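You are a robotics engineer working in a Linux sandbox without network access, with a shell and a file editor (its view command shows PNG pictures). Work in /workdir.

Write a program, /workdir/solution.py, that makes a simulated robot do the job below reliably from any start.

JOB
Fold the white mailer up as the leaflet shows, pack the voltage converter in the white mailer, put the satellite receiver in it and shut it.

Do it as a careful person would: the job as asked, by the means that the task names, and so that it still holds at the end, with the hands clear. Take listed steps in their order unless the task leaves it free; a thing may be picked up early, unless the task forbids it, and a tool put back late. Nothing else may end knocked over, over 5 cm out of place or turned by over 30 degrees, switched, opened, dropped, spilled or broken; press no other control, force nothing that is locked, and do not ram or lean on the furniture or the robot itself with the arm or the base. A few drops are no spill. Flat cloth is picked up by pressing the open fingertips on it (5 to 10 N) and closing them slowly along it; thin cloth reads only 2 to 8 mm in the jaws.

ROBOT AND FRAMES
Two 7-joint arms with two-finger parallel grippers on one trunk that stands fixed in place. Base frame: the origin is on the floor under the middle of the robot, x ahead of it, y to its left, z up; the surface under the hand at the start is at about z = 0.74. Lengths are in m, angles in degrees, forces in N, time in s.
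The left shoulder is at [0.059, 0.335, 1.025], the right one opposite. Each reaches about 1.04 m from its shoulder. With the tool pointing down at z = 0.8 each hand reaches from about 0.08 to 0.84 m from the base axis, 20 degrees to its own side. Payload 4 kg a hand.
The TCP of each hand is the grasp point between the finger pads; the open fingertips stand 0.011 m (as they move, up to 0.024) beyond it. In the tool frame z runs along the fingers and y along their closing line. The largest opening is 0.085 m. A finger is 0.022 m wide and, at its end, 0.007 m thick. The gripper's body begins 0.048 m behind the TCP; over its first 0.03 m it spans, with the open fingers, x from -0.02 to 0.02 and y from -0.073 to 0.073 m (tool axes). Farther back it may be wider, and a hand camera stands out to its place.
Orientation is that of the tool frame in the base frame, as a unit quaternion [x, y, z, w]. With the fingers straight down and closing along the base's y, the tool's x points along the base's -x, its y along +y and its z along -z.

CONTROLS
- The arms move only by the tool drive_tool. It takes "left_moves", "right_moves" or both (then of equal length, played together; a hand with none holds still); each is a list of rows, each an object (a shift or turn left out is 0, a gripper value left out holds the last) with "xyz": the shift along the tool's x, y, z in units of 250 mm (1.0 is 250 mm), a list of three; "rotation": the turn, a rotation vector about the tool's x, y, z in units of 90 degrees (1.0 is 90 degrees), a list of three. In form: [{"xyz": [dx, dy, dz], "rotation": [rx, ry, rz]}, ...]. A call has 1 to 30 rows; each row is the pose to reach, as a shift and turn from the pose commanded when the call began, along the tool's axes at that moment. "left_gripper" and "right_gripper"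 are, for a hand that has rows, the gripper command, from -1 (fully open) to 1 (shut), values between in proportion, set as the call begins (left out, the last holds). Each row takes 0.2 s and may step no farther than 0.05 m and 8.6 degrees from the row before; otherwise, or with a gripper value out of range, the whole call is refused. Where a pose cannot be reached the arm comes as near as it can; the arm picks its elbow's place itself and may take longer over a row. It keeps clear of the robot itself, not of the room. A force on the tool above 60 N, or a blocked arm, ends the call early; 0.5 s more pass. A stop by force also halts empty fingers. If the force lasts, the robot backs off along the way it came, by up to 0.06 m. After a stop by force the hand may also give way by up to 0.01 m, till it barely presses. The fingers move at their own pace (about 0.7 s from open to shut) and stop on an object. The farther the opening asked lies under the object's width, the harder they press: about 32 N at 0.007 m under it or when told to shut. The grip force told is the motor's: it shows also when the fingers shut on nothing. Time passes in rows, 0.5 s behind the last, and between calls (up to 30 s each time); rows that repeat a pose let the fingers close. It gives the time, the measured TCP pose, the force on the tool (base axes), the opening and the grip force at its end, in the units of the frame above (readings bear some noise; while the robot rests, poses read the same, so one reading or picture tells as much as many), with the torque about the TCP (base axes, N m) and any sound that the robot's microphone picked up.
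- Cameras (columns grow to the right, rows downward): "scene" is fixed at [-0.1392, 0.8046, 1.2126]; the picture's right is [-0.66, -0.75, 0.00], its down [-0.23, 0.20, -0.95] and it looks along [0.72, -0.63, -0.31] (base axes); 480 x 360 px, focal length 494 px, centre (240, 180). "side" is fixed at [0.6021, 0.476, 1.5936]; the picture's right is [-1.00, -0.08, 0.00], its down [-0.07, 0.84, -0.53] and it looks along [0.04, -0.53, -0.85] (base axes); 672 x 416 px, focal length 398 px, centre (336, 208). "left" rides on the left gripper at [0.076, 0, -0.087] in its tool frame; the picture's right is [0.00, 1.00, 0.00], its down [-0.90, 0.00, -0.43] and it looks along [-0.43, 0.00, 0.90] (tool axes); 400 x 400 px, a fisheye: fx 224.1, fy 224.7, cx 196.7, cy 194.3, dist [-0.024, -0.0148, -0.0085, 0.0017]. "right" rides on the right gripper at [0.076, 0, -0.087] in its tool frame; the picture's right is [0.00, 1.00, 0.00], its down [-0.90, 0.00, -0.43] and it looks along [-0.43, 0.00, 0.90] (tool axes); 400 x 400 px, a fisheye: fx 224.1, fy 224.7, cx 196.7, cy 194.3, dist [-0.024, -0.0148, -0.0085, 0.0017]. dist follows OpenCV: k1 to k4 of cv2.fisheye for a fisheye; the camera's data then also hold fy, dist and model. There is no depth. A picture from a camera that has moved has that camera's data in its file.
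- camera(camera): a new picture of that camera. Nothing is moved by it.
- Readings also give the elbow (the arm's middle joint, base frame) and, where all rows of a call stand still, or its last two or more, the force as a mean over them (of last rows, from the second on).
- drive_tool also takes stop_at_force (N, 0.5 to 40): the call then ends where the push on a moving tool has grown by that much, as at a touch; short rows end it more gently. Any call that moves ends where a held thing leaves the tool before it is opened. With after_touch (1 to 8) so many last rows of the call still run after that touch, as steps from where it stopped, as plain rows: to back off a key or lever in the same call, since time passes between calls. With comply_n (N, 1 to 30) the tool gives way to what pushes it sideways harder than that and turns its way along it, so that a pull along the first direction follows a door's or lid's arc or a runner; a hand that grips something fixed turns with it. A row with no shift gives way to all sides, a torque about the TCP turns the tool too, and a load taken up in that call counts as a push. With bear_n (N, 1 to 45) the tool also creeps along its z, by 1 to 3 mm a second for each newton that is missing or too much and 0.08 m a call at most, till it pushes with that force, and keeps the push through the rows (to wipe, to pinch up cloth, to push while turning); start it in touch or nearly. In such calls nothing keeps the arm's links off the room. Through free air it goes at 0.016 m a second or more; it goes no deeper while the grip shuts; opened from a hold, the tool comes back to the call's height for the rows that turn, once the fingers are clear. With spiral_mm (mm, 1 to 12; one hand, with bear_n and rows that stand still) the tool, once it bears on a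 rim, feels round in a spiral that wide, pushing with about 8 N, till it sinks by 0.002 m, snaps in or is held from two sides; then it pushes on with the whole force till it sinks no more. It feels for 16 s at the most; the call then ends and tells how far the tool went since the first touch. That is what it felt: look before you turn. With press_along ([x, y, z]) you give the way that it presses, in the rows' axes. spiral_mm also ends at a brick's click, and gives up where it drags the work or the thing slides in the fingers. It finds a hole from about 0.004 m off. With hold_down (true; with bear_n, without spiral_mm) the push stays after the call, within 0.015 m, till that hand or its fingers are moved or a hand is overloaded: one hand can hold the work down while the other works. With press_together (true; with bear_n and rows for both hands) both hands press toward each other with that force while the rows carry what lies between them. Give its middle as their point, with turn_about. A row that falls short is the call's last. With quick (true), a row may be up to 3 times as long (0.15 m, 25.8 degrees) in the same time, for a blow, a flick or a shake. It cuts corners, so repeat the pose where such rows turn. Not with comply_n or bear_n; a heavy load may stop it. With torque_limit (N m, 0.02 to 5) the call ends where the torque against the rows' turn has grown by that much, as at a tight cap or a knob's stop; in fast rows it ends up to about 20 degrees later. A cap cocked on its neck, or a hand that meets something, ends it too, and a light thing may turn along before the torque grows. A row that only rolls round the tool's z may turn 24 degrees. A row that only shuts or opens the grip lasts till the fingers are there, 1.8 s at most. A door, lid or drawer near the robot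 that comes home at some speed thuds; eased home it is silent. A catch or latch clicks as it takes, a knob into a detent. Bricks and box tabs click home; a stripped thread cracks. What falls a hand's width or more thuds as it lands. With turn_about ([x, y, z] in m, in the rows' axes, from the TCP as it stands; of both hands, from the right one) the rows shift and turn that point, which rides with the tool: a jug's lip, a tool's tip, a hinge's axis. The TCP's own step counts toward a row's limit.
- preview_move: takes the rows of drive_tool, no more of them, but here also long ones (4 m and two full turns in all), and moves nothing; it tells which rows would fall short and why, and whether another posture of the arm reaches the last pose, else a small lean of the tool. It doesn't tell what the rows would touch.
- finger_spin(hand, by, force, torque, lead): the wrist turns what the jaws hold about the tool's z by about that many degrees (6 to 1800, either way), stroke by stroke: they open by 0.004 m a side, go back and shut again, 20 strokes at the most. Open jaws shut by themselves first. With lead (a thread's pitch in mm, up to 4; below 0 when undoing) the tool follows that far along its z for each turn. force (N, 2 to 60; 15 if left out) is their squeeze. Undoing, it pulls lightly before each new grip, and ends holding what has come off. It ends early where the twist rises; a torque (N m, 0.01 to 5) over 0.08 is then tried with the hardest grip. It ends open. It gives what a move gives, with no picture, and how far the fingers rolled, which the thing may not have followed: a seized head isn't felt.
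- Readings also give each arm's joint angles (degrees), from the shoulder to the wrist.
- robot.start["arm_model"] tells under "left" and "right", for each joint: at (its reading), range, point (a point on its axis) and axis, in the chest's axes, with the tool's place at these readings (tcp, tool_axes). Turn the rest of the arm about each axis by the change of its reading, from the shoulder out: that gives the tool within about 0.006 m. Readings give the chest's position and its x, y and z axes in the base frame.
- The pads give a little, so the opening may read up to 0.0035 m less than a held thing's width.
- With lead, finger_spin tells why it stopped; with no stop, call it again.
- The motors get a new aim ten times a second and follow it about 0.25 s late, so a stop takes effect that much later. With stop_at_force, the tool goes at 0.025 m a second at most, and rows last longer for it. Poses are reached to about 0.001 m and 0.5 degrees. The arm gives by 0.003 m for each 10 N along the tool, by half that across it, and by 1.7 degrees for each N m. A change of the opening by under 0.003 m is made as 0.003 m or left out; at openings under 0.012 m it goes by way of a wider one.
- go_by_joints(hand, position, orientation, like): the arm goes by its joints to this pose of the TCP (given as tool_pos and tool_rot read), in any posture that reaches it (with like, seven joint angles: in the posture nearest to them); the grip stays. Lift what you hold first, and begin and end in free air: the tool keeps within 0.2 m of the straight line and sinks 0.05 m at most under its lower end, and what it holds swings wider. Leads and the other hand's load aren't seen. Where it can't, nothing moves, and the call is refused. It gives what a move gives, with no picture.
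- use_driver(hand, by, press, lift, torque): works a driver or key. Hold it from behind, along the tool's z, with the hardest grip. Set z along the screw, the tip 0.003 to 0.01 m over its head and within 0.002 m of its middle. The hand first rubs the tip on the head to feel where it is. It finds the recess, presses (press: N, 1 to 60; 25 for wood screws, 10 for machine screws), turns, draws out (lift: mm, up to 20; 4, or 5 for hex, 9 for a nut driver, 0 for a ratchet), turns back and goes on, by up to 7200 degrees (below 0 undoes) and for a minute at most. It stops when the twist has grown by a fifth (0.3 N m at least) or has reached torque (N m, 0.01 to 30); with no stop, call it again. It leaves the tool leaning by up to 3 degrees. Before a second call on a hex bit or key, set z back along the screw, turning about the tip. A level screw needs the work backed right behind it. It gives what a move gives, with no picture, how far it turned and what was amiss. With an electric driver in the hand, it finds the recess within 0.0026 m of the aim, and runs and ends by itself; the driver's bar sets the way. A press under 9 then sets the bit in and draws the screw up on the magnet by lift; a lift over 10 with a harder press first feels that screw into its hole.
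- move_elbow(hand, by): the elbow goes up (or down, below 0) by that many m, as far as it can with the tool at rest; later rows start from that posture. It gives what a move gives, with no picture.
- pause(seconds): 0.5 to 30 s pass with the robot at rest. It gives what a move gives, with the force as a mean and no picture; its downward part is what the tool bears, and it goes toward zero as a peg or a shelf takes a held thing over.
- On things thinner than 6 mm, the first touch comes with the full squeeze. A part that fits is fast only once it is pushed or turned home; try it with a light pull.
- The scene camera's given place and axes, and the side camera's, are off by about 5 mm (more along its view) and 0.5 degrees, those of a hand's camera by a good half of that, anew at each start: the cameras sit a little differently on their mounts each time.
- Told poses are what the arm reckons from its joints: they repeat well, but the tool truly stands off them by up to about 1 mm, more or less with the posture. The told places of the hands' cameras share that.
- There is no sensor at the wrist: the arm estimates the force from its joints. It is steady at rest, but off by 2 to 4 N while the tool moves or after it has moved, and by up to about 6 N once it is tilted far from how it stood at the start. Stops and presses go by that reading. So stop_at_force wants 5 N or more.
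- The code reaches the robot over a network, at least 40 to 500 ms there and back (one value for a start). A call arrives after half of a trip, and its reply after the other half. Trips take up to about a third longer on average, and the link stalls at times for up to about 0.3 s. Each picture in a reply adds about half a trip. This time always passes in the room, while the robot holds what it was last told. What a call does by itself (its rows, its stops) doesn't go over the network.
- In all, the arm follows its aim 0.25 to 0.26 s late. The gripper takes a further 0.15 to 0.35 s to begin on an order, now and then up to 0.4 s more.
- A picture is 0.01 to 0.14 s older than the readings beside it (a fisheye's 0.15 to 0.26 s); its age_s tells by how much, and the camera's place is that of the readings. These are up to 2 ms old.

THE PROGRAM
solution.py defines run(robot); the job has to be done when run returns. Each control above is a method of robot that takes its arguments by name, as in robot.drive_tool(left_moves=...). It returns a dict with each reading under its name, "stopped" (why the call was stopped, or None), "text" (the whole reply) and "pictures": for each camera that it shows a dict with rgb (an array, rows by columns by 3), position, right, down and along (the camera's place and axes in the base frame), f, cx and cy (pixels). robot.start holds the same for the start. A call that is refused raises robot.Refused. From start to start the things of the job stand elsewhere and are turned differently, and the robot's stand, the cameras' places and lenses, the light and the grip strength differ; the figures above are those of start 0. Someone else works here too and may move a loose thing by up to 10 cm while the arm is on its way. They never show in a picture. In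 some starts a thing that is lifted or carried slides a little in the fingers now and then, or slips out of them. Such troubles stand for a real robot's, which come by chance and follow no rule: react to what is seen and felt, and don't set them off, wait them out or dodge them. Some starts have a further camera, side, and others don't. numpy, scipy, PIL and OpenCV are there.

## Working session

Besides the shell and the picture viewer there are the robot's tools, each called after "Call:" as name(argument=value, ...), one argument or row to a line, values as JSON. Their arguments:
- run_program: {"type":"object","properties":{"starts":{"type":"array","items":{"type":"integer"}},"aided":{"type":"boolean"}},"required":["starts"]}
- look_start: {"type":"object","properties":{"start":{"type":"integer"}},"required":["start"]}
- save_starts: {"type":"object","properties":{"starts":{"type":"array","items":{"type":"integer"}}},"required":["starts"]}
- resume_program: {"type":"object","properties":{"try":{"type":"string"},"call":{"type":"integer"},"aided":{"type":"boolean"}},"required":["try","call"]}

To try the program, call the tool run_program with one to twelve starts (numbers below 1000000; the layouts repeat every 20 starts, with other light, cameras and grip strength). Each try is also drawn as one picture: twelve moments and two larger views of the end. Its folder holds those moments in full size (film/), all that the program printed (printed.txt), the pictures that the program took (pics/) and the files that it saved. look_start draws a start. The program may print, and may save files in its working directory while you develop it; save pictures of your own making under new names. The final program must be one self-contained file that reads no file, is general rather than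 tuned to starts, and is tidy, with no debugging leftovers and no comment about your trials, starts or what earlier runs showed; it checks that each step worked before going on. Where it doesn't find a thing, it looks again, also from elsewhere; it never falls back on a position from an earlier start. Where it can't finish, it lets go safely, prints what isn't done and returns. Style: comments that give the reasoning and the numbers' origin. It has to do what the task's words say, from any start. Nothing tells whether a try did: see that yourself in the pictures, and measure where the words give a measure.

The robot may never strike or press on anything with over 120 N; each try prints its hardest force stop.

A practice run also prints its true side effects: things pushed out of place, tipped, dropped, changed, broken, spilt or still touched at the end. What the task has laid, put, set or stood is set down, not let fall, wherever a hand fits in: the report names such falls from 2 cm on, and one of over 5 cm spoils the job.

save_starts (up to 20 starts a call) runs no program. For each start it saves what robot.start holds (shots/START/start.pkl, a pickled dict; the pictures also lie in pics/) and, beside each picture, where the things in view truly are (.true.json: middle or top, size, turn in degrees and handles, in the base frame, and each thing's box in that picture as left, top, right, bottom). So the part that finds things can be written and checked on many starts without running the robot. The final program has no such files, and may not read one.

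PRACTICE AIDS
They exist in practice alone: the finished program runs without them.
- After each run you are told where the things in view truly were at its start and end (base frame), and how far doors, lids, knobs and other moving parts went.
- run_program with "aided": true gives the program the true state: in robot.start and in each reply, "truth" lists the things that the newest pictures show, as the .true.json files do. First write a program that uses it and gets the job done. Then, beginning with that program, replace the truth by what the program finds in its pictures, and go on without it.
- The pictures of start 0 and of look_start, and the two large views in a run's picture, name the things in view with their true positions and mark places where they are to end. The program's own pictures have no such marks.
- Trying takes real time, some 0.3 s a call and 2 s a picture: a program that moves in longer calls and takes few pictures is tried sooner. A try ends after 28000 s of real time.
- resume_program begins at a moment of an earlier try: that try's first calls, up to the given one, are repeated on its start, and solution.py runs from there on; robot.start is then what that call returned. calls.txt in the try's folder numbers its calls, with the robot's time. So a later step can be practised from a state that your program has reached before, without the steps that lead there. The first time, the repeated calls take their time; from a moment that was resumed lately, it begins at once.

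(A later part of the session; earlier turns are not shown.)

Call:
run_program(
  starts=[40,49,53,57,58,59,62,66,68,71],
  aided=true,
)

```text
start 40: the program ran to its end; ended at 607 s after 339 calls; force stops 0; side effects: none; picture: runs/076_start40/film.png
truly, at the start (base frame, m): white mailer middle [0.619, 0.128, 0.741], turned -125.0 degrees; voltage converter middle [0.763, -0.26, 0.761], turned 34.0 degrees; white mailer inside top [0.622, 0.126, 0.743], turned -125.0 degrees; satellite receiver middle [0.711, -0.183, 0.761], turned 34.0 degrees; white mailer front wall middle [0.55, 0.176, 0.741], turned to 0.0 degrees (shut 90.0, open 0.0); white mailer right front ear middle [0.486, 0.082, 0.741], turned to -0.0 degrees (shut 90.0, open 0.0); white mailer left front ear middle [0.616, 0.269, 0.741], turned to -0.0 degrees (shut 90.0, open 0.0); white mailer right outer wall middle [0.548, 0.026, 0.741], turned to -0.0 degrees (shut 90.0, open 0.0); white mailer right wall top middle [0.529, -0.001, 0.741], turned to 0.0 degrees (shut 90.0, open 0.0); white mailer left outer wall middle [0.69, 0.23, 0.741], turned to -0.0 degrees (shut 90.0, open 0.0); white mailer back wall middle [0.689, 0.08, 0.741], turned to -0.0 degrees (shut 90.0, open 0.0); white mailer right inner wall middle [0.51, -0.029, 0.741], turned to 0.0 degrees (shut 90.0, open 0.0); white mailer left wall top middle [0.709, 0.258, 0.741], turned to 0.0 degrees (shut 90.0, open 0.0); white mailer right back ear middle [0.623, -0.012, 0.741], turned to 0.0 degrees (shut 90.0, open 0.0); white mailer left back ear middle [0.752, 0.174, 0.741], turned to 0.0 degrees (shut 90.0, open 0.0); white mailer left inner wall middle [0.728, 0.285, 0.741], turned to 0.0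 degrees (shut 90.0, open 0.0)
truly, at the end (base frame, m): white mailer middle [0.508, 0.021, 0.741], turned -90.0 degrees; voltage converter middle [0.52, 0.06, 0.752], turned 180.0 degrees; white mailer inside top [0.512, 0.021, 0.743], turned -90.0 degrees; satellite receiver middle [0.513, 0.0, 0.752], turned 180.0 degrees; white mailer left wall top middle [0.508, 0.111, 0.803], turned to 82.8 degrees (shut 90.0, open 0.0); white mailer right wall top middle [0.509, -0.069, 0.803], turned to 82.2 degrees (shut 90.0, open 0.0); white mailer lid middle [0.509, 0.021, 0.8], turned to 91.4 degrees (shut 90.0, open 0.0); white mailer left lid wing middle [0.509, 0.102, 0.778], turned to 92.2 degrees (shut 90.0, open 0.0); white mailer right lid wing middle [0.51, -0.06, 0.778], turned to 92.2 degrees (shut 90.0, open 0.0); white mailer left back ear middle [0.538, 0.111, 0.77], turned to 89.5 degrees (shut 90.0, open 0.0); white mailer right back ear middle [0.538, -0.069, 0.77], turned to 89.5 degrees (shut 90.0, open 0.0); white mailer left inner wall middle [0.508, 0.108, 0.773], turned to 96.4 degrees (shut 90.0, open 0.0); white mailer left outer wall middle [0.508, 0.115, 0.772], turned to 89.6 degrees (shut 90.0, open 0.0); white mailer right inner wall middle [0.509, -0.065, 0.773], turned to 97.0 degrees (shut 90.0, open 0.0); white mailer right outer wall middle [0.509, -0.072, 0.772], turned to 89.6 degrees (shut 90.0, open 0.0); white mailer left front ear middle [0.478, 0.111, 0.771], turned to 89.5 degrees (shut 90.0, open 0.0)
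truly, parts that move: white mailer front wall turns from 90 (shut) to 0 (open) degrees: 0 at the start, 0 to 134.3 on the way, 89.3 at the end; white mailer right front ear turns from 90 (shut) to 0 (open) degrees: -0 at the start, -0.3 to 169.8 on the way, 89.5 at the end; white mailer left front ear turns from 90 (shut) to 0 (open) degrees: -0 at the start, -0.3 to 172 on the way, 89.5 at the end; white mailer right outer wall turns from 90 (shut) to 0 (open) degrees: -0 at the start, -0 to 91.6 on the way, 89.6 at the end; white mailer right wall top turns from 90 (shut) to 0 (open) degrees: 0 at the start, 0 to 98.4 on the way, 82.2 at the end; white mailer left outer wall turns from 90 (shut) to 0 (open) degrees: -0 at the start, -0 to 90.4 on the way, 89.6 at the end; white mailer back wall turns from 90 (shut) to 0 (open) degrees: -0 at the start, -0 to 91.3 on the way, 91.2 at the end; white mailer right inner wall turns from 90 (shut) to 0 (open) degrees: 0 at the start, 0 to 111.2 on the way, 97 at the end

start 49: the program ran to its end; ended at 596 s after 324 calls; force stops 0; side effects: none; picture: runs/076_start49/film.png
truly, at the start (base frame, m): white mailer middle [0.614, 0.058, 0.741], turned -94.0 degrees; voltage converter middle [0.677, -0.231, 0.761], turned -120.0 degrees; white mailer inside top [0.618, 0.057, 0.743], turned -94.0 degrees; satellite receiver middle [0.758, -0.278, 0.761], turned -120.0 degrees; white mailer left front ear middle [0.539, 0.177, 0.741], turned to -0.0 degrees (shut 90.0, open 0.0); white mailer left outer wall middle [0.623, 0.181, 0.741], turned to -0.0 degrees (shut 90.0, open 0.0); white mailer front wall middle [0.53, 0.063, 0.741], turned to 0.0 degrees (shut 90.0, open 0.0); white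 mailer left wall top middle [0.625, 0.215, 0.741], turned to 0.0 degrees (shut 90.0, open 0.0); white mailer left inner wall middle [0.627, 0.248, 0.741], turned to 0.0 degrees (shut 90.0, open 0.0); white mailer left back ear middle [0.705, 0.165, 0.741], turned to 0.0 degrees (shut 90.0, open 0.0); white mailer back wall middle [0.698, 0.052, 0.741], turned to -0.0 degrees (shut 90.0, open 0.0); white mailer right front ear middle [0.523, -0.05, 0.741], turned to -0.0 degrees (shut 90.0, open 0.0); white mailer right outer wall middle [0.605, -0.066, 0.741], turned to -0.0 degrees (shut 90.0, open 0.0); white mailer right inner wall middle [0.601, -0.133, 0.741], turned to 0.0 degrees (shut 90.0, open 0.0); white mailer right wall top middle [0.603, -0.1, 0.741], turned to 0.0 degrees (shut 90.0, open 0.0); white mailer left lid wing middle [0.789, 0.15, 0.741], turned to 0.0 degrees (shut 90.0, open 0.0)
truly, at the end (base frame, m): white mailer middle [0.509, 0.021, 0.741], turned -90.0 degrees; voltage converter middle [0.511, 0.062, 0.752], turned 0.0 degrees; white mailer inside top [0.513, 0.021, 0.743], turned -90.0 degrees; white mailer left wall top middle [0.509, 0.111, 0.803], turned to 84.2 degrees (shut 90.0, open 0.0); white mailer right wall top middle [0.51, -0.069, 0.803], turned to 88.2 degrees (shut 90.0, open 0.0); white mailer lid middle [0.51, 0.021, 0.8], turned to 91.3 degrees (shut 90.0, open 0.0); white mailer right lid wing middle [0.511, -0.06, 0.778], turned to 91.7 degrees (shut 90.0, open 0.0); white mailer left lid wing middle [0.51, 0.102, 0.778], turned to 91.4 degrees (shut 90.0, open 0.0); white mailer right back ear middle [0.54, -0.069, 0.77], turned to 89.5 degrees (shut 90.0, open 0.0); white mailer left back ear middle [0.538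, 0.111, 0.77], turned to 89.5 degrees (shut 90.0, open 0.0); white mailer left inner wall middle [0.509, 0.107, 0.773], turned to 95.0 degrees (shut 90.0, open 0.0); white mailer right inner wall middle [0.51, -0.065, 0.773], turned to 91.1 degrees (shut 90.0, open 0.0); white mailer left outer wall middle [0.509, 0.115, 0.772], turned to 89.6 degrees (shut 90.0, open 0.0); white mailer right outer wall middle [0.51, -0.073, 0.772], turned to 89.6 degrees (shut 90.0, open 0.0); white mailer left front ear middle [0.478, 0.111, 0.771], turned to 89.5 degrees (shut 90.0, open 0.0); white mailer right front ear middle [0.479, -0.069, 0.771], turned to 89.5 degrees (shut 90.0, open 0.0)
truly, parts that move: white mailer left front ear turns from 90 (shut) to 0 (open) degrees: -0 at the start, -0.2 to 169.7 on the way, 89.5 at the end; white mailer left outer wall turns from 90 (shut) to 0 (open) degrees: -0 at the start, -0.1 to 90.4 on the way, 89.6 at the end; white mailer front wall turns from 90 (shut) to 0 (open) degrees: 0 at the start, 0 to 134.2 on the way, 89.2 at the end; white mailer left wall top turns from 90 (shut) to 0 (open) degrees: 0 at the start, -0.4 to 99.3 on the way, 84.2 at the end; white mailer left inner wall turns from 90 (shut) to 0 (open) degrees: 0 at the start, 0 to 110.5 on the way, 95 at the end; white mailer left back ear turns from 90 (shut) to 0 (open) degrees: 0 at the start, -1.6 to 167.3 on the way, 89.5 at the end; white mailer back wall turns from 90 (shut) to 0 (open) degrees: -0 at the start, -0 to 93.5 on the way, 91.2 at the end; white mailer right front ear turns from 90 (shut) to 0 (open) degrees: -0 at the start, -0.2 to 169.9 on the way, 89.5 at the end

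start 53: the program ran to its end; ended at 409 s after 192 calls; force stops 0; side effects: none; picture: runs/076_start53/film.png
truly, at the start (base frame, m): white mailer middle [0.373, 0.066, 0.741], turned -85.0 degrees; voltage converter middle [0.327, -0.341, 0.761], turned -43.0 degrees; white mailer inside top [0.377, 0.067, 0.743], turned -85.0 degrees; satellite receiver middle [0.392, -0.272, 0.761], turned -43.0 degrees; white mailer lid middle [0.54, 0.08, 0.741], turned to -0.0 degrees (shut 90.0, open 0.0); white mailer left lid wing middle [0.532, 0.184, 0.741], turned to 0.0 degrees (shut 90.0, open 0.0); white mailer back wall middle [0.458, 0.073, 0.741], turned to -0.0 degrees (shut 90.0, open 0.0); white mailer tuck flap middle [0.619, 0.086, 0.741], turned to -0.0 degrees (shut 90.0, open 0.0); white mailer left back ear middle [0.447, 0.186, 0.741], turned to 0.0 degrees (shut 90.0, open 0.0); white mailer right lid wing middle [0.549, -0.024, 0.741], turned to 0.0 degrees (shut 90.0, open 0.0); small work board middle [0.359, -0.306, 0.746], turned -43.0 degrees; white mailer right back ear middle [0.465, -0.04, 0.741], turned to 0.0 degrees (shut 90.0, open 0.0); white mailer left outer wall middle [0.363, 0.19, 0.741], turned to -0.0 degrees (shut 90.0, open 0.0); white mailer left wall top middle [0.361, 0.224, 0.741], turned to 0.0 degrees (shut 90.0, open 0.0); white mailer right outer wall middle [0.383, -0.057, 0.741], turned to -0.0 degrees (shut 90.0, open 0.0); mailer leaflet middle [0.787, -0.064, 0.873], turned -98.0 degrees
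truly, at the end (base frame, m): white mailer middle [0.457, 0.03, 0.741], turned -90.0 degrees; voltage converter middle [0.327, -0.341, 0.761], turned -43.0 degrees; white mailer inside top [0.461, 0.03, 0.743], turned -90.0 degrees; satellite receiver middle [0.392, -0.272, 0.761], turned -43.0 degrees; white mailer tuck flap middle [0.512, 0.03, 0.934], turned to -0.0 degrees (shut 90.0, open 0.0); white mailer left lid wing middle [0.511, 0.134, 0.855], turned to 0.0 degrees (shut 90.0, open 0.0); white mailer lid middle [0.511, 0.03, 0.855], turned to -0.8 degrees (shut 90.0, open 0.0); small work board middle [0.359, -0.306, 0.746], turned -43.0 degrees; white mailer left wall top middle [0.457, 0.12, 0.803], turned to 86.8 degrees (shut 90.0, open 0.0); white mailer left back ear middle [0.487, 0.12, 0.771], turned to 89.5 degrees (shut 90.0, open 0.0); white mailer left inner wall middle [0.457, 0.116, 0.773], turned to 92.5 degrees (shut 90.0, open 0.0); white mailer left outer wall middle [0.457, 0.123, 0.772], turned to 89.6 degrees (shut 90.0, open 0.0); white mailer left front ear middle [0.427, 0.12, 0.77], turned to 89.5 degrees (shut 90.0, open 0.0); white mailer right lid wing middle [0.511, -0.075, 0.855], turned to 1.3 degrees (shut 90.0, open 0.0); white mailer back wall middle [0.511, 0.03, 0.772], turned to 90.2 degrees (shut 90.0, open 0.0); white mailer front wall middle [0.403, 0.03, 0.772], turned to 90.3 degrees (shut 90.0, open 0.0)
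truly, parts that move: white mailer lid turns from 90 (shut) to 0 (open) degrees: -0 at the start, -0.9 to 14.9 on the way, -0.8 at the end; white mailer left lid wing turns from 90 (shut) to 0 (open) degrees: 0 at the start, 0 to 0 on the way, 0 at the end; white mailer back wall turns from 90 (shut) to 0 (open) degrees: -0 at the start, -0 to 94.7 on the way, 90.2 at the end; white mailer tuck flap turns from 90 (shut) to 0 (open) degrees: -0 at the start, -0 to -0 on the way, -0 at the end; white mailer left back ear turns from 90 (shut) to 0 (open) degrees: 0 at the start, -2.1 to 168.6 on the way, 89.5 at the end; white mailer right lid wing turns from 90 (shut) to 0 (open) degrees: 0 at the start, 0 to 9 on the way, 1.3 at the end; white mailer right back ear turns from 90 (shut) to 0 (open) degrees: 0 at the start, -1.1 to 166.8 on the way, 89.5 at the end; white mailer left outer wall turns from 90 (shut) to 0 (open) degrees: -0 at the start, -0 to 90.4 on the way, 89.6 at the end

start 57: the program ran to its end; ended at 655 s after 319 calls; force stops 0; side effects: none; picture: runs/076_start57/film.png
truly, at the start (base frame, m): white mailer middle [0.505, 0.076, 0.741], turned -126.0 degrees; voltage converter middle [0.537, -0.27, 0.761], turned 108.0 degrees; white mailer inside top [0.509, 0.074, 0.743], turned -126.0 degrees; satellite receiver middle [0.448, -0.3, 0.761], turned 108.0 degrees; white mailer left front ear middle [0.505, 0.217, 0.741], turned to -0.0 degrees (shut 90.0, open 0.0); white mailer left outer wall middle [0.578, 0.176, 0.741], turned to -0.0 degrees (shut 90.0, open 0.0); white mailer left wall top middle [0.598, 0.204, 0.741], turned to 0.0 degrees (shut 90.0, open 0.0); white mailer front wall middle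 [0.437, 0.125, 0.741], turned to 0.0 degrees (shut 90.0, open 0.0); white mailer left inner wall middle [0.617, 0.231, 0.741], turned to 0.0 degrees (shut 90.0, open 0.0); white mailer left back ear middle [0.639, 0.119, 0.741], turned to 0.0 degrees (shut 90.0, open 0.0); small work board middle [0.492, -0.285, 0.746], turned 108.0 degrees; white mailer back wall middle [0.574, 0.026, 0.741], turned to -0.0 degrees (shut 90.0, open 0.0); white mailer right front ear middle [0.371, 0.033, 0.741], turned to -0.0 degrees (shut 90.0, open 0.0); white mailer right outer wall middle [0.433, -0.024, 0.741], turned to -0.0 degrees (shut 90.0, open 0.0); white mailer left lid wing middle [0.703, 0.062, 0.741], turned to 0.0 degrees (shut 90.0, open 0.0); white mailer lid middle [0.641, -0.022, 0.741], turned to -0.0 degrees (shut 90.0, open 0.0)
truly, at the end (base frame, m): white mailer middle [0.488, 0.021, 0.741], turned -91.0 degrees; voltage converter middle [0.491, 0.06, 0.752], turned 179.0 degrees; white mailer inside top [0.492, 0.021, 0.743], turned -91.0 degrees; satellite receiver middle [0.491, -0.003, 0.752], turned 178.0 degrees; white mailer right wall top middle [0.487, -0.069, 0.803], turned to 80.9 degrees (shut 90.0, open 0.0); white mailer left wall top middle [0.489, 0.111, 0.803], turned to 83.1 degrees (shut 90.0, open 0.0); white mailer lid middle [0.488, 0.021, 0.8], turned to 91.4 degrees (shut 90.0, open 0.0); white mailer right lid wing middle [0.488, -0.06, 0.778], turned to 92.4 degrees (shut 90.0, open 0.0); white mailer left lid wing middle [0.49, 0.102, 0.778], turned to 92.4 degrees (shut 90.0, open 0.0); white mailer right back ear middle [0.517, -0.069, 0.77], turned to 89.5 degrees (shut 90.0, open 0.0); white mailer left back ear middle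 [0.519, 0.111, 0.77], turned to 89.5 degrees (shut 90.0, open 0.0); white mailer right inner wall middle [0.487, -0.065, 0.774], turned to 98.4 degrees (shut 90.0, open 0.0); white mailer left inner wall middle [0.489, 0.107, 0.773], turned to 96.2 degrees (shut 90.0, open 0.0); white mailer right outer wall middle [0.487, -0.073, 0.772], turned to 89.6 degrees (shut 90.0, open 0.0); white mailer left outer wall middle [0.489, 0.114, 0.772], turned to 89.6 degrees (shut 90.0, open 0.0); white mailer right front ear middle [0.456, -0.069, 0.771], turned to 89.5 degrees (shut 90.0, open 0.0)
truly, parts that move: white mailer left front ear turns from 90 (shut) to 0 (open) degrees: -0 at the start, -0.4 to 170.9 on the way, 89.5 at the end; white mailer left outer wall turns from 90 (shut) to 0 (open) degrees: -0 at the start, -0 to 90.4 on the way, 89.6 at the end; white mailer left wall top turns from 90 (shut) to 0 (open) degrees: 0 at the start, -0.5 to 99.2 on the way, 83.1 at the end; white mailer front wall turns from 90 (shut) to 0 (open) degrees: 0 at the start, 0 to 134.3 on the way, 89.3 at the end; white mailer left inner wall turns from 90 (shut) to 0 (open) degrees: 0 at the start, 0 to 110 on the way, 96.2 at the end; white mailer left back ear turns from 90 (shut) to 0 (open) degrees: 0 at the start, -2.5 to 169 on the way, 89.5 at the end; white mailer back wall turns from 90 (shut) to 0 (open) degrees: -0 at the start, -0 to 95.2 on the way, 91.1 at the end; white mailer right front ear turns from 90 (shut) to 0 (open) degrees: -0 at the start, -0.4 to 169.9 on the way, 89.5 at the end

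start 58: the program ran to its end; ended at 703 s after 321 calls; force stops 0; side effects: none; picture: runs/076_start58/film.png
truly, at the start (base frame, m): white mailer middle [0.419, 0.081, 0.741], turned -125.0 degrees; voltage converter middle [0.373, -0.324, 0.761], turned 40.0 degrees; white mailer inside top [0.423, 0.078, 0.743], turned -125.0 degrees; satellite receiver middle [0.312, -0.253, 0.761], turned 40.0 degrees; small work board middle [0.343, -0.289, 0.746], turned 40.0 degrees; white mailer right lid wing middle [0.497, -0.101, 0.741], turned to 0.0 degrees (shut 90.0, open 0.0); white mailer left outer wall middle [0.49, 0.182, 0.741], turned to -0.0 degrees (shut 90.0, open 0.0); white mailer back wall middle [0.489, 0.032, 0.741], turned to -0.0 degrees (shut 90.0, open 0.0); white mailer front wall middle [0.35, 0.129, 0.741], turned to 0.0 degrees (shut 90.0, open 0.0); white mailer left back ear middle [0.552, 0.126, 0.741], turned to 0.0 degrees (shut 90.0, open 0.0); white mailer left front ear middle [0.416, 0.221, 0.741], turned to -0.0 degrees (shut 90.0, open 0.0); white mailer left wall top middle [0.509, 0.21, 0.741], turned to 0.0 degrees (shut 90.0, open 0.0); white mailer right back ear middle [0.422, -0.06, 0.741], turned to 0.0 degrees (shut 90.0, open 0.0); white mailer left inner wall middle [0.528, 0.237, 0.741], turned to 0.0 degrees (shut 90.0, open 0.0); white mailer right outer wall middle [0.348, -0.021, 0.741], turned to -0.0 degrees (shut 90.0, open 0.0); white mailer lid middle [0.557, -0.015, 0.741], turned to -0.0 degrees (shut 90.0, open 0.0)
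truly, at the end (base frame, m): white mailer middle [0.46, 0.022, 0.741], turned -90.0 degrees; voltage converter middle [0.465, 0.062, 0.752], turned -179.0 degrees; white mailer inside top [0.464, 0.022, 0.743], turned -90.0 degrees; satellite receiver middle [0.465, -0.003, 0.752], turned -180.0 degrees; white mailer left wall top middle [0.459, 0.112, 0.803], turned to 86.9 degrees (shut 90.0, open 0.0); white mailer right wall top middle [0.46, -0.069, 0.803], turned to 82.9 degrees (shut 90.0, open 0.0); white mailer lid middle [0.46, 0.022, 0.8], turned to 91.3 degrees (shut 90.0, open 0.0); white mailer left lid wing middle [0.46, 0.102, 0.778], turned to 93.0 degrees (shut 90.0, open 0.0); white mailer right lid wing middle [0.461, -0.059, 0.778], turned to 92.6 degrees (shut 90.0, open 0.0); white mailer left back ear middle [0.489, 0.112, 0.77], turned to 89.5 degrees (shut 90.0, open 0.0); white mailer right back ear middle [0.49, -0.068, 0.77], turned to 89.5 degrees (shut 90.0, open 0.0); white mailer left inner wall middle [0.459, 0.108, 0.773], turned to 92.4 degrees (shut 90.0, open 0.0); white mailer left outer wall middle [0.459, 0.115, 0.772], turned to 89.6 degrees (shut 90.0, open 0.0); white mailer right inner wall middle [0.46, -0.065, 0.773], turned to 96.4 degrees (shut 90.0, open 0.0); white mailer right outer wall middle [0.46, -0.072, 0.772], turned to 89.6 degrees (shut 90.0, open 0.0); white mailer left front ear middle [0.428, 0.111, 0.771], turned to 89.5 degrees (shut 90.0, open 0.0)
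truly, parts that move: white mailer right lid wing turns from 90 (shut) to 0 (open) degrees: 0 at the start, 0 to 172 on the way, 92.6 at the end; white mailer left outer wall turns from 90 (shut) to 0 (open) degrees: -0 at the start, -0 to 90.4 on the way, 89.6 at the end; white mailer back wall turns from 90 (shut) to 0 (open) degrees: -0 at the start, -0 to 95 on the way, 91.2 at the end; white mailer front wall turns from 90 (shut) to 0 (open) degrees: 0 at the start, 0 to 134.4 on the way, 89.2 at the end; white mailer left back ear turns from 90 (shut) to 0 (open) degrees: 0 at the start, -2 to 166.2 on the way, 89.5 at the end; white mailer left front ear turns from 90 (shut) to 0 (open) degrees: -0 at the start, -0.4 to 170.6 on the way, 89.5 at the end; white mailer left wall top turns from 90 (shut) to 0 (open) degrees: 0 at the start, -0.5 to 99.3 on the way, 86.9 at the end; white mailer right back ear turns from 90 (shut) to 0 (open) degrees: 0 at the start, -1.1 to 168.1 on the way, 89.5 at the end

start 59: the program ran to its end; ended at 696 s after 334 calls; force stops 0; side effects: none; picture: runs/076_start59/film.png
truly, at the start (base frame, m): white mailer middle [0.469, -0.017, 0.741], turned -119.0 degrees; voltage converter middle [0.63, -0.291, 0.761], turned -149.0 degrees; white mailer inside top [0.473, -0.019, 0.743], turned -119.0 degrees; satellite receiver middle [0.678, -0.371, 0.761], turned -149.0 degrees; white mailer left front ear middle [0.452, 0.122, 0.741], turned to -0.0 degrees (shut 90.0, open 0.0); white mailer front wall middle [0.396, 0.024, 0.741], turned to 0.0 degrees (shut 90.0, open 0.0); white mailer left outer wall middle [0.53, 0.091, 0.741], turned to -0.0 degrees (shut 90.0, open 0.0); white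 mailer left wall top middle [0.546, 0.12, 0.741], turned to 0.0 degrees (shut 90.0, open 0.0); white mailer left inner wall middle [0.562, 0.15, 0.741], turned to 0.0 degrees (shut 90.0, open 0.0); white mailer left back ear middle [0.597, 0.041, 0.741], turned to 0.0 degrees (shut 90.0, open 0.0); white mailer back wall middle [0.543, -0.059, 0.741], turned to -0.0 degrees (shut 90.0, open 0.0); small work board middle [0.654, -0.331, 0.746], turned -149.0 degrees; white mailer right front ear middle [0.341, -0.076, 0.741], turned to -0.0 degrees (shut 90.0, open 0.0); white mailer right inner wall middle [0.376, -0.184, 0.741], turned to 0.0 degrees (shut 90.0, open 0.0); white mailer right outer wall middle [0.409, -0.126, 0.741], turned to -0.0 degrees (shut 90.0, open 0.0); white mailer right lid wing middle [0.565, -0.19, 0.741], turned to 0.0 degrees (shut 90.0, open 0.0)
truly, at the end (base frame, m): white mailer middle [0.492, 0.021, 0.741], turned -90.0 degrees; white mailer inside top [0.496, 0.021, 0.743], turned -90.0 degrees; satellite receiver middle [0.496, 0.002, 0.752], turned -1.0 degrees; white mailer left wall top middle [0.492, 0.111, 0.803], turned to 90.3 degrees (shut 90.0, open 0.0); white mailer right wall top middle [0.493, -0.069, 0.803], turned to 88.5 degrees (shut 90.0, open 0.0); white mailer lid middle [0.493, 0.021, 0.8], turned to 91.4 degrees (shut 90.0, open 0.0); white mailer left lid wing middle [0.493, 0.102, 0.778], turned to 92.2 degrees (shut 90.0, open 0.0); white mailer right lid wing middle [0.494, -0.06, 0.778], turned to 92.7 degrees (shut 90.0, open 0.0); white mailer left back ear middle [0.521, 0.111, 0.77], turned to 89.5 degrees (shut 90.0, open 0.0); white mailer right back ear middle [0.523, -0.069, 0.77], turned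 to 89.5 degrees (shut 90.0, open 0.0); white mailer left inner wall middle [0.492, 0.107, 0.773], turned to 89.0 degrees (shut 90.0, open 0.0); white mailer left outer wall middle [0.492, 0.114, 0.772], turned to 89.5 degrees (shut 90.0, open 0.0); white mailer right inner wall middle [0.493, -0.065, 0.773], turned to 90.9 degrees (shut 90.0, open 0.0); white mailer right outer wall middle [0.493, -0.073, 0.772], turned to 89.5 degrees (shut 90.0, open 0.0); white mailer left front ear middle [0.461, 0.111, 0.771], turned to 89.5 degrees (shut 90.0, open 0.0); white mailer right front ear middle [0.463, -0.069, 0.771], turned to 89.5 degrees (shut 90.0, open 0.0)
truly, parts that move: white mailer left front ear turns from 90 (shut) to 0 (open) degrees: -0 at the start, -1.2 to 170.4 on the way, 89.5 at the end; white mailer front wall turns from 90 (shut) to 0 (open) degrees: 0 at the start, 0 to 134.7 on the way, 89.2 at the end; white mailer left outer wall turns from 90 (shut) to 0 (open) degrees: -0 at the start, -0 to 90.4 on the way, 89.5 at the end; white mailer left wall top turns from 90 (shut) to 0 (open) degrees: 0 at the start, -0.5 to 99 on the way, 90.3 at the end; white mailer left inner wall turns from 90 (shut) to 0 (open) degrees: 0 at the start, 0 to 110.9 on the way, 89 at the end; white mailer left back ear turns from 90 (shut) to 0 (open) degrees: 0 at the start, -2.3 to 169.5 on the way, 89.5 at the end; white mailer back wall turns from 90 (shut) to 0 (open) degrees: -0 at the start, -0 to 94.5 on the way, 91.2 at the end; white mailer right front ear turns from 90 (shut) to 0 (open) degrees: -0 at the start, -1.2 to 170.1 on the way, 89.5 at the end

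start 62: the program ran to its end; ended at 658 s after 350 calls; force stops 0; side effects: none; picture: runs/076_start62/film.png
truly, at the start (base frame, m): white mailer middle [0.372, 0.013, 0.741], turned -109.0 degrees; voltage converter middle [0.496, -0.371, 0.761], turned -45.0 degrees; white mailer inside top [0.376, 0.012, 0.743], turned -109.0 degrees; satellite receiver middle [0.562, -0.304, 0.761], turned -45.0 degrees; small work board middle [0.529, -0.338, 0.746], turned -45.0 degrees; white mailer left back ear middle [0.488, 0.093, 0.741], turned to 0.0 degrees (shut 90.0, open 0.0); white mailer left outer wall middle [0.413, 0.13, 0.741], turned to -0.0 degrees (shut 90.0, open 0.0); white mailer left wall top middle [0.424, 0.162, 0.741], turned to 0.0 degrees (shut 90.0, open 0.0); white mailer back wall middle [0.452, -0.015, 0.741], turned to -0.0 degrees (shut 90.0, open 0.0); white mailer left lid wing middle [0.565, 0.056, 0.741], turned to 0.0 degrees (shut 90.0, open 0.0); white mailer left inner wall middle [0.435, 0.193, 0.741], turned to 0.0 degrees (shut 90.0, open 0.0); white mailer left front ear middle [0.331, 0.148, 0.741], turned to -0.0 degrees (shut 90.0, open 0.0); white mailer lid middle [0.53, -0.042, 0.741], turned to -0.0 degrees (shut 90.0, open 0.0); white mailer front wall middle [0.292, 0.041, 0.741], turned to 0.0 degrees (shut 90.0, open 0.0); white mailer right back ear middle [0.413, -0.122, 0.741], turned to 0.0 degrees (shut 90.0, open 0.0); white mailer tuck flap middle [0.605, -0.068, 0.741], turned to -0.0 degrees (shut 90.0, open 0.0)
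truly, at the end (base frame, m): white mailer middle [0.458, 0.021, 0.741], turned -90.0 degrees; voltage converter middle [0.463, 0.059, 0.752], turned 0.0 degrees; white mailer inside top [0.462, 0.021, 0.743], turned -90.0 degrees; satellite receiver middle [0.46, -0.002, 0.752], turned -1.0 degrees; white mailer left wall top middle [0.459, 0.111, 0.803], turned to 87.8 degrees (shut 90.0, open 0.0); white mailer right wall top middle [0.458, -0.069, 0.803], turned to 85.3 degrees (shut 90.0, open 0.0); white mailer lid middle [0.459, 0.021, 0.8], turned to 91.4 degrees (shut 90.0, open 0.0); white mailer left lid wing middle [0.46, 0.102, 0.778], turned to 91.8 degrees (shut 90.0, open 0.0); white mailer right lid wing middle [0.459, -0.06, 0.778], turned to 92.2 degrees (shut 90.0, open 0.0); white mailer left back ear middle [0.488, 0.111, 0.77], turned to 89.5 degrees (shut 90.0, open 0.0); white mailer right back ear middle [0.488, -0.069, 0.77], turned to 89.5 degrees (shut 90.0, open 0.0); white mailer right inner wall middle [0.458, -0.066, 0.773], turned to 94.0 degrees (shut 90.0, open 0.0); white mailer left inner wall middle [0.459, 0.107, 0.773], turned to 91.5 degrees (shut 90.0, open 0.0); white mailer left outer wall middle [0.459, 0.114, 0.772], turned to 89.5 degrees (shut 90.0, open 0.0); white mailer right outer wall middle [0.458, -0.073, 0.772], turned to 89.6 degrees (shut 90.0, open 0.0); white mailer left front ear middle [0.428, 0.111, 0.771], turned to 89.5 degrees (shut 90.0, open 0.0)
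truly, parts that move: white mailer left back ear turns from 90 (shut) to 0 (open) degrees: 0 at the start, -2 to 168.3 on the way, 89.5 at the end; white mailer left outer wall turns from 90 (shut) to 0 (open) degrees: -0 at the start, -0 to 90.4 on the way, 89.5 at the end; white mailer left wall top turns from 90 (shut) to 0 (open) degrees: 0 at the start, -0.5 to 99.2 on the way, 87.8 at the end; white mailer back wall turns from 90 (shut) to 0 (open) degrees: -0 at the start, -0 to 94.4 on the way, 91.2 at the end; white mailer left lid wing turns from 90 (shut) to 0 (open) degrees: 0 at the start, 0 to 172 on the way, 91.8 at the end; white mailer left inner wall turns from 90 (shut) to 0 (open) degrees: 0 at the start, 0 to 109.4 on the way, 91.5 at the end; white mailer left front ear turns from 90 (shut) to 0 (open) degrees: -0 at the start, -0.5 to 170.1 on the way, 89.5 at the end; white mailer lid turns from 90 (shut) to 0 (open) degrees: -0 at the start, -4.7 to 91.4 on the way, 91.4 at the end

start 66: the program ran to its end; ended at 575 s after 317 calls; force stops 0; side effects: none; picture: runs/076_start66/film.png
truly, at the start (base frame, m): white mailer middle [0.382, 0.066, 0.741], turned -80.0 degrees; voltage converter middle [0.53, -0.381, 0.761], turned -14.0 degrees; white mailer inside top [0.386, 0.067, 0.743], turned -80.0 degrees; satellite receiver middle [0.554, -0.289, 0.761], turned -14.0 degrees; white mailer lid middle [0.547, 0.095, 0.741], turned to -0.0 degrees (shut 90.0, open 0.0); white mailer left lid wing middle [0.529, 0.198, 0.741], turned to 0.0 degrees (shut 90.0, open 0.0); white mailer back wall middle [0.465, 0.081, 0.741], turned to -0.0 degrees (shut 90.0, open 0.0); white mailer left back ear middle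 [0.444, 0.192, 0.741], turned to 0.0 degrees (shut 90.0, open 0.0); white mailer tuck flap middle [0.625, 0.109, 0.741], turned to -0.0 degrees (shut 90.0, open 0.0); white mailer right lid wing middle [0.565, -0.008, 0.741], turned to 0.0 degrees (shut 90.0, open 0.0); small work board middle [0.542, -0.335, 0.746], turned -14.0 degrees; white mailer right back ear middle [0.483, -0.032, 0.741], turned to 0.0 degrees (shut 90.0, open 0.0); white mailer left outer wall middle [0.36, 0.188, 0.741], turned to -0.0 degrees (shut 90.0, open 0.0); white mailer left wall top middle [0.354, 0.222, 0.741], turned to 0.0 degrees (shut 90.0, open 0.0); white mailer right inner wall middle [0.415, -0.122, 0.741], turned to 0.0 degrees (shut 90.0, open 0.0); white mailer left inner wall middle [0.349, 0.254, 0.741], turned to 0.0 degrees (shut 90.0, open 0.0)
truly, at the end (base frame, m): white mailer middle [0.457, 0.02, 0.741], turned -90.0 degrees; voltage converter middle [0.461, 0.059, 0.752], turned 0.0 degrees; white mailer inside top [0.461, 0.02, 0.743], turned -90.0 degrees; satellite receiver middle [0.46, -0.003, 0.752], turned 0.0 degrees; white mailer right wall top middle [0.457, -0.07, 0.803], turned to 85.8 degrees (shut 90.0, open 0.0); white mailer left wall top middle [0.456, 0.11, 0.803], turned to 88.0 degrees (shut 90.0, open 0.0); white mailer lid middle [0.457, 0.02, 0.8], turned to 91.4 degrees (shut 90.0, open 0.0); white mailer right lid wing middle [0.458, -0.061, 0.778], turned to 91.9 degrees (shut 90.0, open 0.0); white mailer left lid wing middle [0.457, 0.101, 0.778], turned to 91.8 degrees (shut 90.0, open 0.0); white mailer right back ear middle [0.487, -0.07, 0.77], turned to 89.5 degrees (shut 90.0, open 0.0); white mailer left back ear middle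 [0.486, 0.11, 0.77], turned to 89.5 degrees (shut 90.0, open 0.0); white mailer right inner wall middle [0.457, -0.066, 0.773], turned to 93.5 degrees (shut 90.0, open 0.0); white mailer right outer wall middle [0.457, -0.074, 0.772], turned to 89.6 degrees (shut 90.0, open 0.0); white mailer left inner wall middle [0.456, 0.106, 0.773], turned to 91.3 degrees (shut 90.0, open 0.0); white mailer left outer wall middle [0.456, 0.114, 0.772], turned to 89.5 degrees (shut 90.0, open 0.0); white mailer right front ear middle [0.427, -0.07, 0.771], turned to 89.5 degrees (shut 90.0, open 0.0)
truly, parts that move: white mailer lid turns from 90 (shut) to 0 (open) degrees: -0 at the start, -5.9 to 91.4 on the way, 91.4 at the end; white mailer left lid wing turns from 90 (shut) to 0 (open) degrees: 0 at the start, 0 to 172 on the way, 91.8 at the end; white mailer back wall turns from 90 (shut) to 0 (open) degrees: -0 at the start, -0 to 95 on the way, 91.2 at the end; white mailer left back ear turns from 90 (shut) to 0 (open) degrees: 0 at the start, -2 to 167.5 on the way, 89.5 at the end; white mailer tuck flap turns from 90 (shut) to 0 (open) degrees: -0 at the start, -0 to 119.9 on the way, 88.2 at the end; white mailer right lid wing turns from 90 (shut) to 0 (open) degrees: 0 at the start, 0 to 172 on the way, 91.9 at the end; white mailer right back ear turns from 90 (shut) to 0 (open) degrees: 0 at the start, -1.1 to 167 on the way, 89.5 at the end; white mailer left outer wall turns from 90 (shut) to 0 (open) degrees: -0 at the start, -0.4 to 90.4 on the way, 89.5 at the end

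start 68: the program ran to its end; ended at 594 s after 323 calls; force stops 0; side effects: none; picture: runs/076_start68/film.png
truly, at the start (base frame, m): white mailer middle [0.499, 0.051, 0.741], turned -114.0 degrees; voltage converter middle [0.661, -0.251, 0.761], turned 74.0 degrees; white mailer inside top [0.503, 0.05, 0.743], turned -114.0 degrees; satellite receiver middle [0.57, -0.225, 0.761], turned 74.0 degrees; white mailer front wall middle [0.422, 0.085, 0.741], turned to 0.0 degrees (shut 90.0, open 0.0); small work board middle [0.615, -0.238, 0.746], turned 74.0 degrees; white mailer left front ear middle [0.469, 0.189, 0.741], turned to -0.0 degrees (shut 90.0, open 0.0); white mailer left outer wall middle [0.549, 0.165, 0.741], turned to -0.0 degrees (shut 90.0, open 0.0); white mailer right front ear middle [0.378, -0.019, 0.741], turned to -0.0 degrees (shut 90.0, open 0.0); white mailer back wall middle [0.577, 0.017, 0.741], turned to -0.0 degrees (shut 90.0, open 0.0); white mailer left wall top middle [0.563, 0.196, 0.741], turned to 0.0 degrees (shut 90.0, open 0.0); white mailer right outer wall middle [0.45, -0.062, 0.741], turned to -0.0 degrees (shut 90.0, open 0.0); white mailer left back ear middle [0.621, 0.122, 0.741], turned to 0.0 degrees (shut 90.0, open 0.0); white mailer left inner wall middle [0.576, 0.226, 0.741], turned to 0.0 degrees (shut 90.0, open 0.0); white mailer right wall top middle [0.436, -0.093, 0.741], turned to 0.0 degrees (shut 90.0, open 0.0); white mailer right back ear middle [0.53, -0.086, 0.741], turned to 0.0 degrees (shut 90.0, open 0.0)
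truly, at the end (base frame, m): white mailer middle [0.484, 0.02, 0.741], turned -90.0 degrees; voltage converter middle [0.489, 0.06, 0.752], turned 179.0 degrees; white mailer inside top [0.488, 0.02, 0.743], turned -90.0 degrees; satellite receiver middle [0.484, -0.004, 0.752], turned 178.0 degrees; white mailer right wall top middle [0.484, -0.07, 0.803], turned to 77.0 degrees (shut 90.0, open 0.0); white mailer left wall top middle [0.484, 0.11, 0.803], turned to 82.2 degrees (shut 90.0, open 0.0); white mailer lid middle [0.484, 0.02, 0.8], turned to 91.4 degrees (shut 90.0, open 0.0); white mailer right lid wing middle [0.485, -0.061, 0.778], turned to 91.5 degrees (shut 90.0, open 0.0); white mailer left lid wing middle [0.485, 0.101, 0.778], turned to 91.5 degrees (shut 90.0, open 0.0); white mailer right back ear middle [0.513, -0.07, 0.77], turned to 89.5 degrees (shut 90.0, open 0.0); white mailer left back ear middle [0.514, 0.11, 0.77], turned to 89.5 degrees (shut 90.0, open 0.0); white mailer right inner wall middle [0.484, -0.066, 0.774], turned to 102.1 degrees (shut 90.0, open 0.0); white mailer left inner wall middle [0.484, 0.106, 0.773], turned to 97.1 degrees (shut 90.0, open 0.0); white mailer right outer wall middle [0.484, -0.073, 0.772], turned to 89.7 degrees (shut 90.0, open 0.0); white mailer left outer wall middle [0.484, 0.114, 0.772], turned to 89.6 degrees (shut 90.0, open 0.0); white mailer right front ear middle [0.453, -0.07, 0.771], turned to 89.5 degrees (shut 90.0, open 0.0)
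truly, parts that move: white mailer front wall turns from 90 (shut) to 0 (open) degrees: 0 at the start, 0 to 134.2 on the way, 89.2 at the end; white mailer left front ear turns from 90 (shut) to 0 (open) degrees: -0 at the start, -0.1 to 168.3 on the way, 89.5 at the end; white mailer left outer wall turns from 90 (shut) to 0 (open) degrees: -0 at the start, -0 to 90.4 on the way, 89.6 at the end; white mailer right front ear turns from 90 (shut) to 0 (open) degrees: -0 at the start, -0.1 to 169.3 on the way, 89.5 at the end; white mailer back wall turns from 90 (shut) to 0 (open) degrees: -0 at the start, -0 to 94.6 on the way, 91.2 at the end; white mailer left wall top turns from 90 (shut) to 0 (open) degrees: 0 at the start, -0.5 to 99.5 on the way, 82.2 at the end; white mailer right outer wall turns from 90 (shut) to 0 (open) degrees: -0 at the start, -0 to 101.1 on the way, 89.7 at the end; white mailer left back ear turns from 90 (shut) to 0 (open) degrees: 0 at the start, -1.9 to 167.6 on the way, 89.5 at the end

start 71: the program ran to its end; ended at 618 s after 312 calls; force stops 0; side effects: none; picture: runs/076_start71/film.png
truly, at the start (base frame, m): white mailer middle [0.379, 0.042, 0.741], turned -94.0 degrees; voltage converter middle [0.43, -0.269, 0.761], turned -129.0 degrees; white mailer inside top [0.383, 0.041, 0.743], turned -94.0 degrees; satellite receiver middle [0.503, -0.328, 0.761], turned -129.0 degrees; small work board middle [0.467, -0.298, 0.746], turned -129.0 degrees; white mailer back wall middle [0.463, 0.036, 0.741], turned to -0.0 degrees (shut 90.0, open 0.0); white mailer left back ear middle [0.469, 0.149, 0.741], turned to 0.0 degrees (shut 90.0, open 0.0); white mailer lid middle [0.546,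 0.03, 0.741], turned to -0.0 degrees (shut 90.0, open 0.0); white mailer left outer wall middle [0.387, 0.165, 0.741], turned to -0.0 degrees (shut 90.0, open 0.0); white mailer left lid wing middle [0.553, 0.135, 0.741], turned to 0.0 degrees (shut 90.0, open 0.0); white mailer left wall top middle [0.389, 0.199, 0.741], turned to 0.0 degrees (shut 90.0, open 0.0); white mailer right back ear middle [0.454, -0.077, 0.741], turned to 0.0 degrees (shut 90.0, open 0.0); white mailer front wall middle [0.295, 0.047, 0.741], turned to 0.0 degrees (shut 90.0, open 0.0); white mailer right lid wing middle [0.539, -0.074, 0.741], turned to 0.0 degrees (shut 90.0, open 0.0); white mailer right outer wall middle [0.371, -0.082, 0.741], turned to -0.0 degrees (shut 90.0, open 0.0); white mailer left inner wall middle [0.392, 0.232, 0.741], turned to 0.0 degrees (shut 90.0, open 0.0)
truly, at the end (base frame, m): white mailer middle [0.459, 0.02, 0.741], turned -90.0 degrees; voltage converter middle [0.46, 0.059, 0.752], turned 0.0 degrees; white mailer inside top [0.463, 0.02, 0.743], turned -90.0 degrees; satellite receiver middle [0.459, -0.004, 0.752], turned -1.0 degrees; white mailer left wall top middle [0.46, 0.11, 0.803], turned to 83.5 degrees (shut 90.0, open 0.0); white mailer right wall top middle [0.459, -0.07, 0.803], turned to 85.1 degrees (shut 90.0, open 0.0); white mailer lid middle [0.46, 0.02, 0.8], turned to 91.3 degrees (shut 90.0, open 0.0); white mailer left lid wing middle [0.461, 0.101, 0.778], turned to 91.7 degrees (shut 90.0, open 0.0); white mailer right lid wing middle [0.46, -0.061, 0.778], turned to 92.0 degrees (shut 90.0, open 0.0); white mailer left back ear middle [0.489, 0.11, 0.77], turned to 89.5 degrees (shut 90.0, open 0.0); white mailer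 right back ear middle [0.489, -0.07, 0.77], turned to 89.5 degrees (shut 90.0, open 0.0); white mailer left inner wall middle [0.46, 0.106, 0.773], turned to 95.8 degrees (shut 90.0, open 0.0); white mailer right inner wall middle [0.459, -0.067, 0.773], turned to 94.2 degrees (shut 90.0, open 0.0); white mailer left outer wall middle [0.46, 0.113, 0.772], turned to 89.6 degrees (shut 90.0, open 0.0); white mailer right outer wall middle [0.459, -0.074, 0.772], turned to 89.6 degrees (shut 90.0, open 0.0); white mailer left front ear middle [0.429, 0.11, 0.771], turned to 89.5 degrees (shut 90.0, open 0.0)
truly, parts that move: white mailer back wall turns from 90 (shut) to 0 (open) degrees: -0 at the start, -0 to 94.6 on the way, 91.2 at the end; white mailer left back ear turns from 90 (shut) to 0 (open) degrees: 0 at the start, -2 to 167.4 on the way, 89.5 at the end; white mailer lid turns from 90 (shut) to 0 (open) degrees: -0 at the start, -5.3 to 91.4 on the way, 91.3 at the end; white mailer left outer wall turns from 90 (shut) to 0 (open) degrees: -0 at the start, -0 to 90.4 on the way, 89.6 at the end; white mailer left lid wing turns from 90 (shut) to 0 (open) degrees: 0 at the start, 0 to 172 on the way, 91.7 at the end; white mailer left wall top turns from 90 (shut) to 0 (open) degrees: 0 at the start, -0.5 to 99.5 on the way, 83.5 at the end; white mailer right back ear turns from 90 (shut) to 0 (open) degrees: 0 at the start, -1.1 to 167.5 on the way, 89.5 at the end; white mailer front wall turns from 90 (shut) to 0 (open) degrees: 0 at the start, 0 to 134.5 on the way, 89.2 at the end
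```

```bash
cd /workdir; for r in runs/076_start*; do echo "--- $r"; grep -E 'UPSET|RETRY|MOVED|Stopped|Error|short by|out of reach|ELBOW.*-0.4|clicks=[01]|held -?[1-9]|STOP' $r/log.txt | grep -v "changed by as much\|left the tool" | cut -c1-200; done; echo; tail -22 runs/076_start53/log.txt | cut -c1-250
```

```text
--- runs/076_start40
  MOVED [7] white mailer [0.619 0.128 0.741] -> [0.595, 0.095, 0.742] -100.0 hands [0.5694, 0.2177, 0.8469] [0.5855, -0.0557, 0.8471]
[211/44] 397s held 1 e=(1,-0,21,1) d=(-1.2,0.2,0.1) 
[216/46] 404s held -8 e=(0,-1,60,0) d=(-1.2,0.1,0.0) 
[249/53] 455s held 2 e=(-1,1,21,1) d=(0.6,-0.1,0.2) 
--- runs/076_start49
[206/42] 396s held -4 e=(-0,0,21,-0) d=(1.6,0.3,-0.2) 
[231/49] 434s held -1 e=(0,-1,21,-0) d=(0.8,-0.6,0.1) 
[236/51] 441s held -3 e=(-0,-3,58,0) d=(0.8,-0.5,0.3) 
--- runs/076_start53
  ELBOW [190] [0.2461, -0.4039, 1.395]
  STOP [191] stopped in row 6 (right hand): the arm was blocked; the commanded pose is now the measured one [-2.6, 0.2, -0.3] [0.1, 0.7, 0.2]
  ELBOW [191] [0.307, -0.4971, 1.3219]
[191/37] 406s UPSET a finger came down on the voltage converter d=(-1.1,-1.3,0.0) 
  STOP [192] stopped in row 9 (right hand): the arm was blocked; the commanded pose is now the measured one [-1.2, 1.6, 0.3] [1.8, 0.3, -0.1]
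Stopped: stopped in row 9 (right hand): the arm was blocked; the commanded pose is now the measured one. Not done: pack the voltage converter, pack the satellite receiver, fold in the left wing, fold 
--- runs/076_start57
[209/44] 444s held 1 e=(0,0,58,-0) d=(0.6,-0.9,0.0) 
--- runs/076_start58
[214/46] 479s held 1 e=(-2,1,58,0) d=(-1.9,-1.0,-0.4) 
[234/51] 518s held 1 e=(0,-1,21,-0) d=(-1.2,-1.3,-0.2) 
--- runs/076_start59
  ELBOW [17] [0.3069, -0.4171, 1.3539]
  ELBOW [46] [0.3502, -0.4279, 1.314]
[221/46] 473s held 2 e=(1,1,21,-0) d=(0.8,-1.7,-0.4) 
[226/48] 481s held 2 e=(-1,1,58,-1) d=(1.0,-1.5,-0.0) 
[246/53] 518s held 1 e=(0,-2,21,-0) d=(0.8,-2.4,-0.2) 
[252/55] 528s held 1 e=(0,-1,59,-0) d=(0.9,-2.2,0.1) 
--- runs/076_start62
[219/44] 435s held 2 e=(-0,1,21,0) d=(0.5,-0.8,0.1) 
[224/46] 440s held 2 e=(0,2,58,0) d=(0.5,-0.7,0.4) 
  MOVED [246] satellite receiver [ 0.561 -0.305  0.795] -> [0.561, -0.251, 0.761] -12.0 hands [0.5169, 0.1314, 1.0084] [0.4775, -0.2243, 0.816]
[251/53] 480s RETRY d=(0.7,-0.5,0.5) 
--- runs/076_start66
[205/40] 391s held 1 e=(0,-1,21,0) d=(0.4,-1.9,-0.3) 
[210/42] 396s held 1 e=(0,-1,58,-0) d=(0.2,-2.0,0.0) 
--- runs/076_start68
[211/44] 406s held 1 e=(-0,1,21,-1) d=(-0.2,0.1,0.2) 
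[216/46] 413s held 2 e=(-0,1,58,-0) d=(-0.2,-0.2,0.5) 
[241/53] 448s held -1 e=(0,-2,58,-0) d=(-0.7,-0.4,0.8) 
--- runs/076_start71
[199/40] 418s held -4 e=(0,0,21,-0) d=(-1.2,0.6,-0.4) 
[204/42] 424s held 1 e=(-1,1,57,-0) d=(-1.1,0.6,-0.4) 

[157/32] 341s side over L(53.4,0.3,85.8) F(3,1,0) w60.4 o8 d=(-0.0,-2.0,0.0) LOW=90 LWT=51
[160/33] 346s judge {'left outer': 46, 'left top': 22, 'left inner': 5} 1272 d=(-1.1,-2.9,0.3) LWT=23 LIW=3
[163/33] 357s rolled L(46.9,1.3,34.5) F(0,-1,2) w50.4 o10 d=(-1.0,-2.3,0.3) LBE=90 LWT=99 LIW=26
[168/33] 365s squeeze L(94.2,0.3,22.3) F(2,-1,6) w9.2 o7 d=(-0.0,-2.0,0.0) LWT=70 LIW=110
[170/33] 370s shut L(90.1,37.8,27.1) F(6,-2,-0) w9.6 o9 d=(-0.0,-3.0,0.0) LWT=79 LIW=101
  > [171] heard: click, click
[175/33] 378s eased clicks=2 L(90.0,38.5,24.2) F(6,-1,4) w9.6 o5 d=(-0.0,-2.3,0.3) LWT=87 LIW=93
[182/35] 389s look 411 d=(-0.8,-1.3,0.0) before d=(0.3,-3.0,0.0) 
[183/35] 391s judge {'left outer': 90, 'left top': 90, 'left inner': 90} 2243 d=(-0.8,-1.3,0.0) 
[183/35] 391s judge {'left outer': 90, 'left top': 90, 'left inner': 90} 2243 d=(-0.8,-1.3,0.0) 
[183/35] 391s == pack the voltage converter d=(-0.8,-1.3,0.0) 
[183/35] 391s contrast [0.007 0.006] d=(-0.8,-1.3,0.0) 
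[183/35] 391s contrast [0.006 0.007] d=(-0.8,-1.3,0.0) 
[189/37] 399s device e=(2,-0,21,1) d=(-1.1,-1.3,0.0) 
  ELBOW [190] [0.2461, -0.4039, 1.395]
  STOP [191] stopped in row 6 (right hand): the arm was blocked; the commanded pose is now the measured one [-2.6, 0.2, -0.3] [0.1, 0.7, 0.2]
  ELBOW [191] [0.307, -0.4971, 1.3219]
[191/37] 406s felt 21.5 R(369.3,-126.1,23.8) F(-1,0,0) w74.0 o-0 d=(-1.1,-1.3,0.0) 
[191/37] 406s UPSET a finger came down on the voltage converter d=(-1.1,-1.3,0.0) 
  STOP [192] stopped in row 9 (right hand): the arm was blocked; the commanded pose is now the measured one [-1.2, 1.6, 0.3] [1.8, 0.3, -0.1]
Stopped: stopped in row 9 (right hand): the arm was blocked; the commanded pose is now the measured one. Not done: pack the voltage converter, pack the satellite receiver, fold in the left wing, fold in the right wing, fold the tuck flap, shut the li
[192/37] 409s END d=(-1.1,-1.3,0.0) 
```

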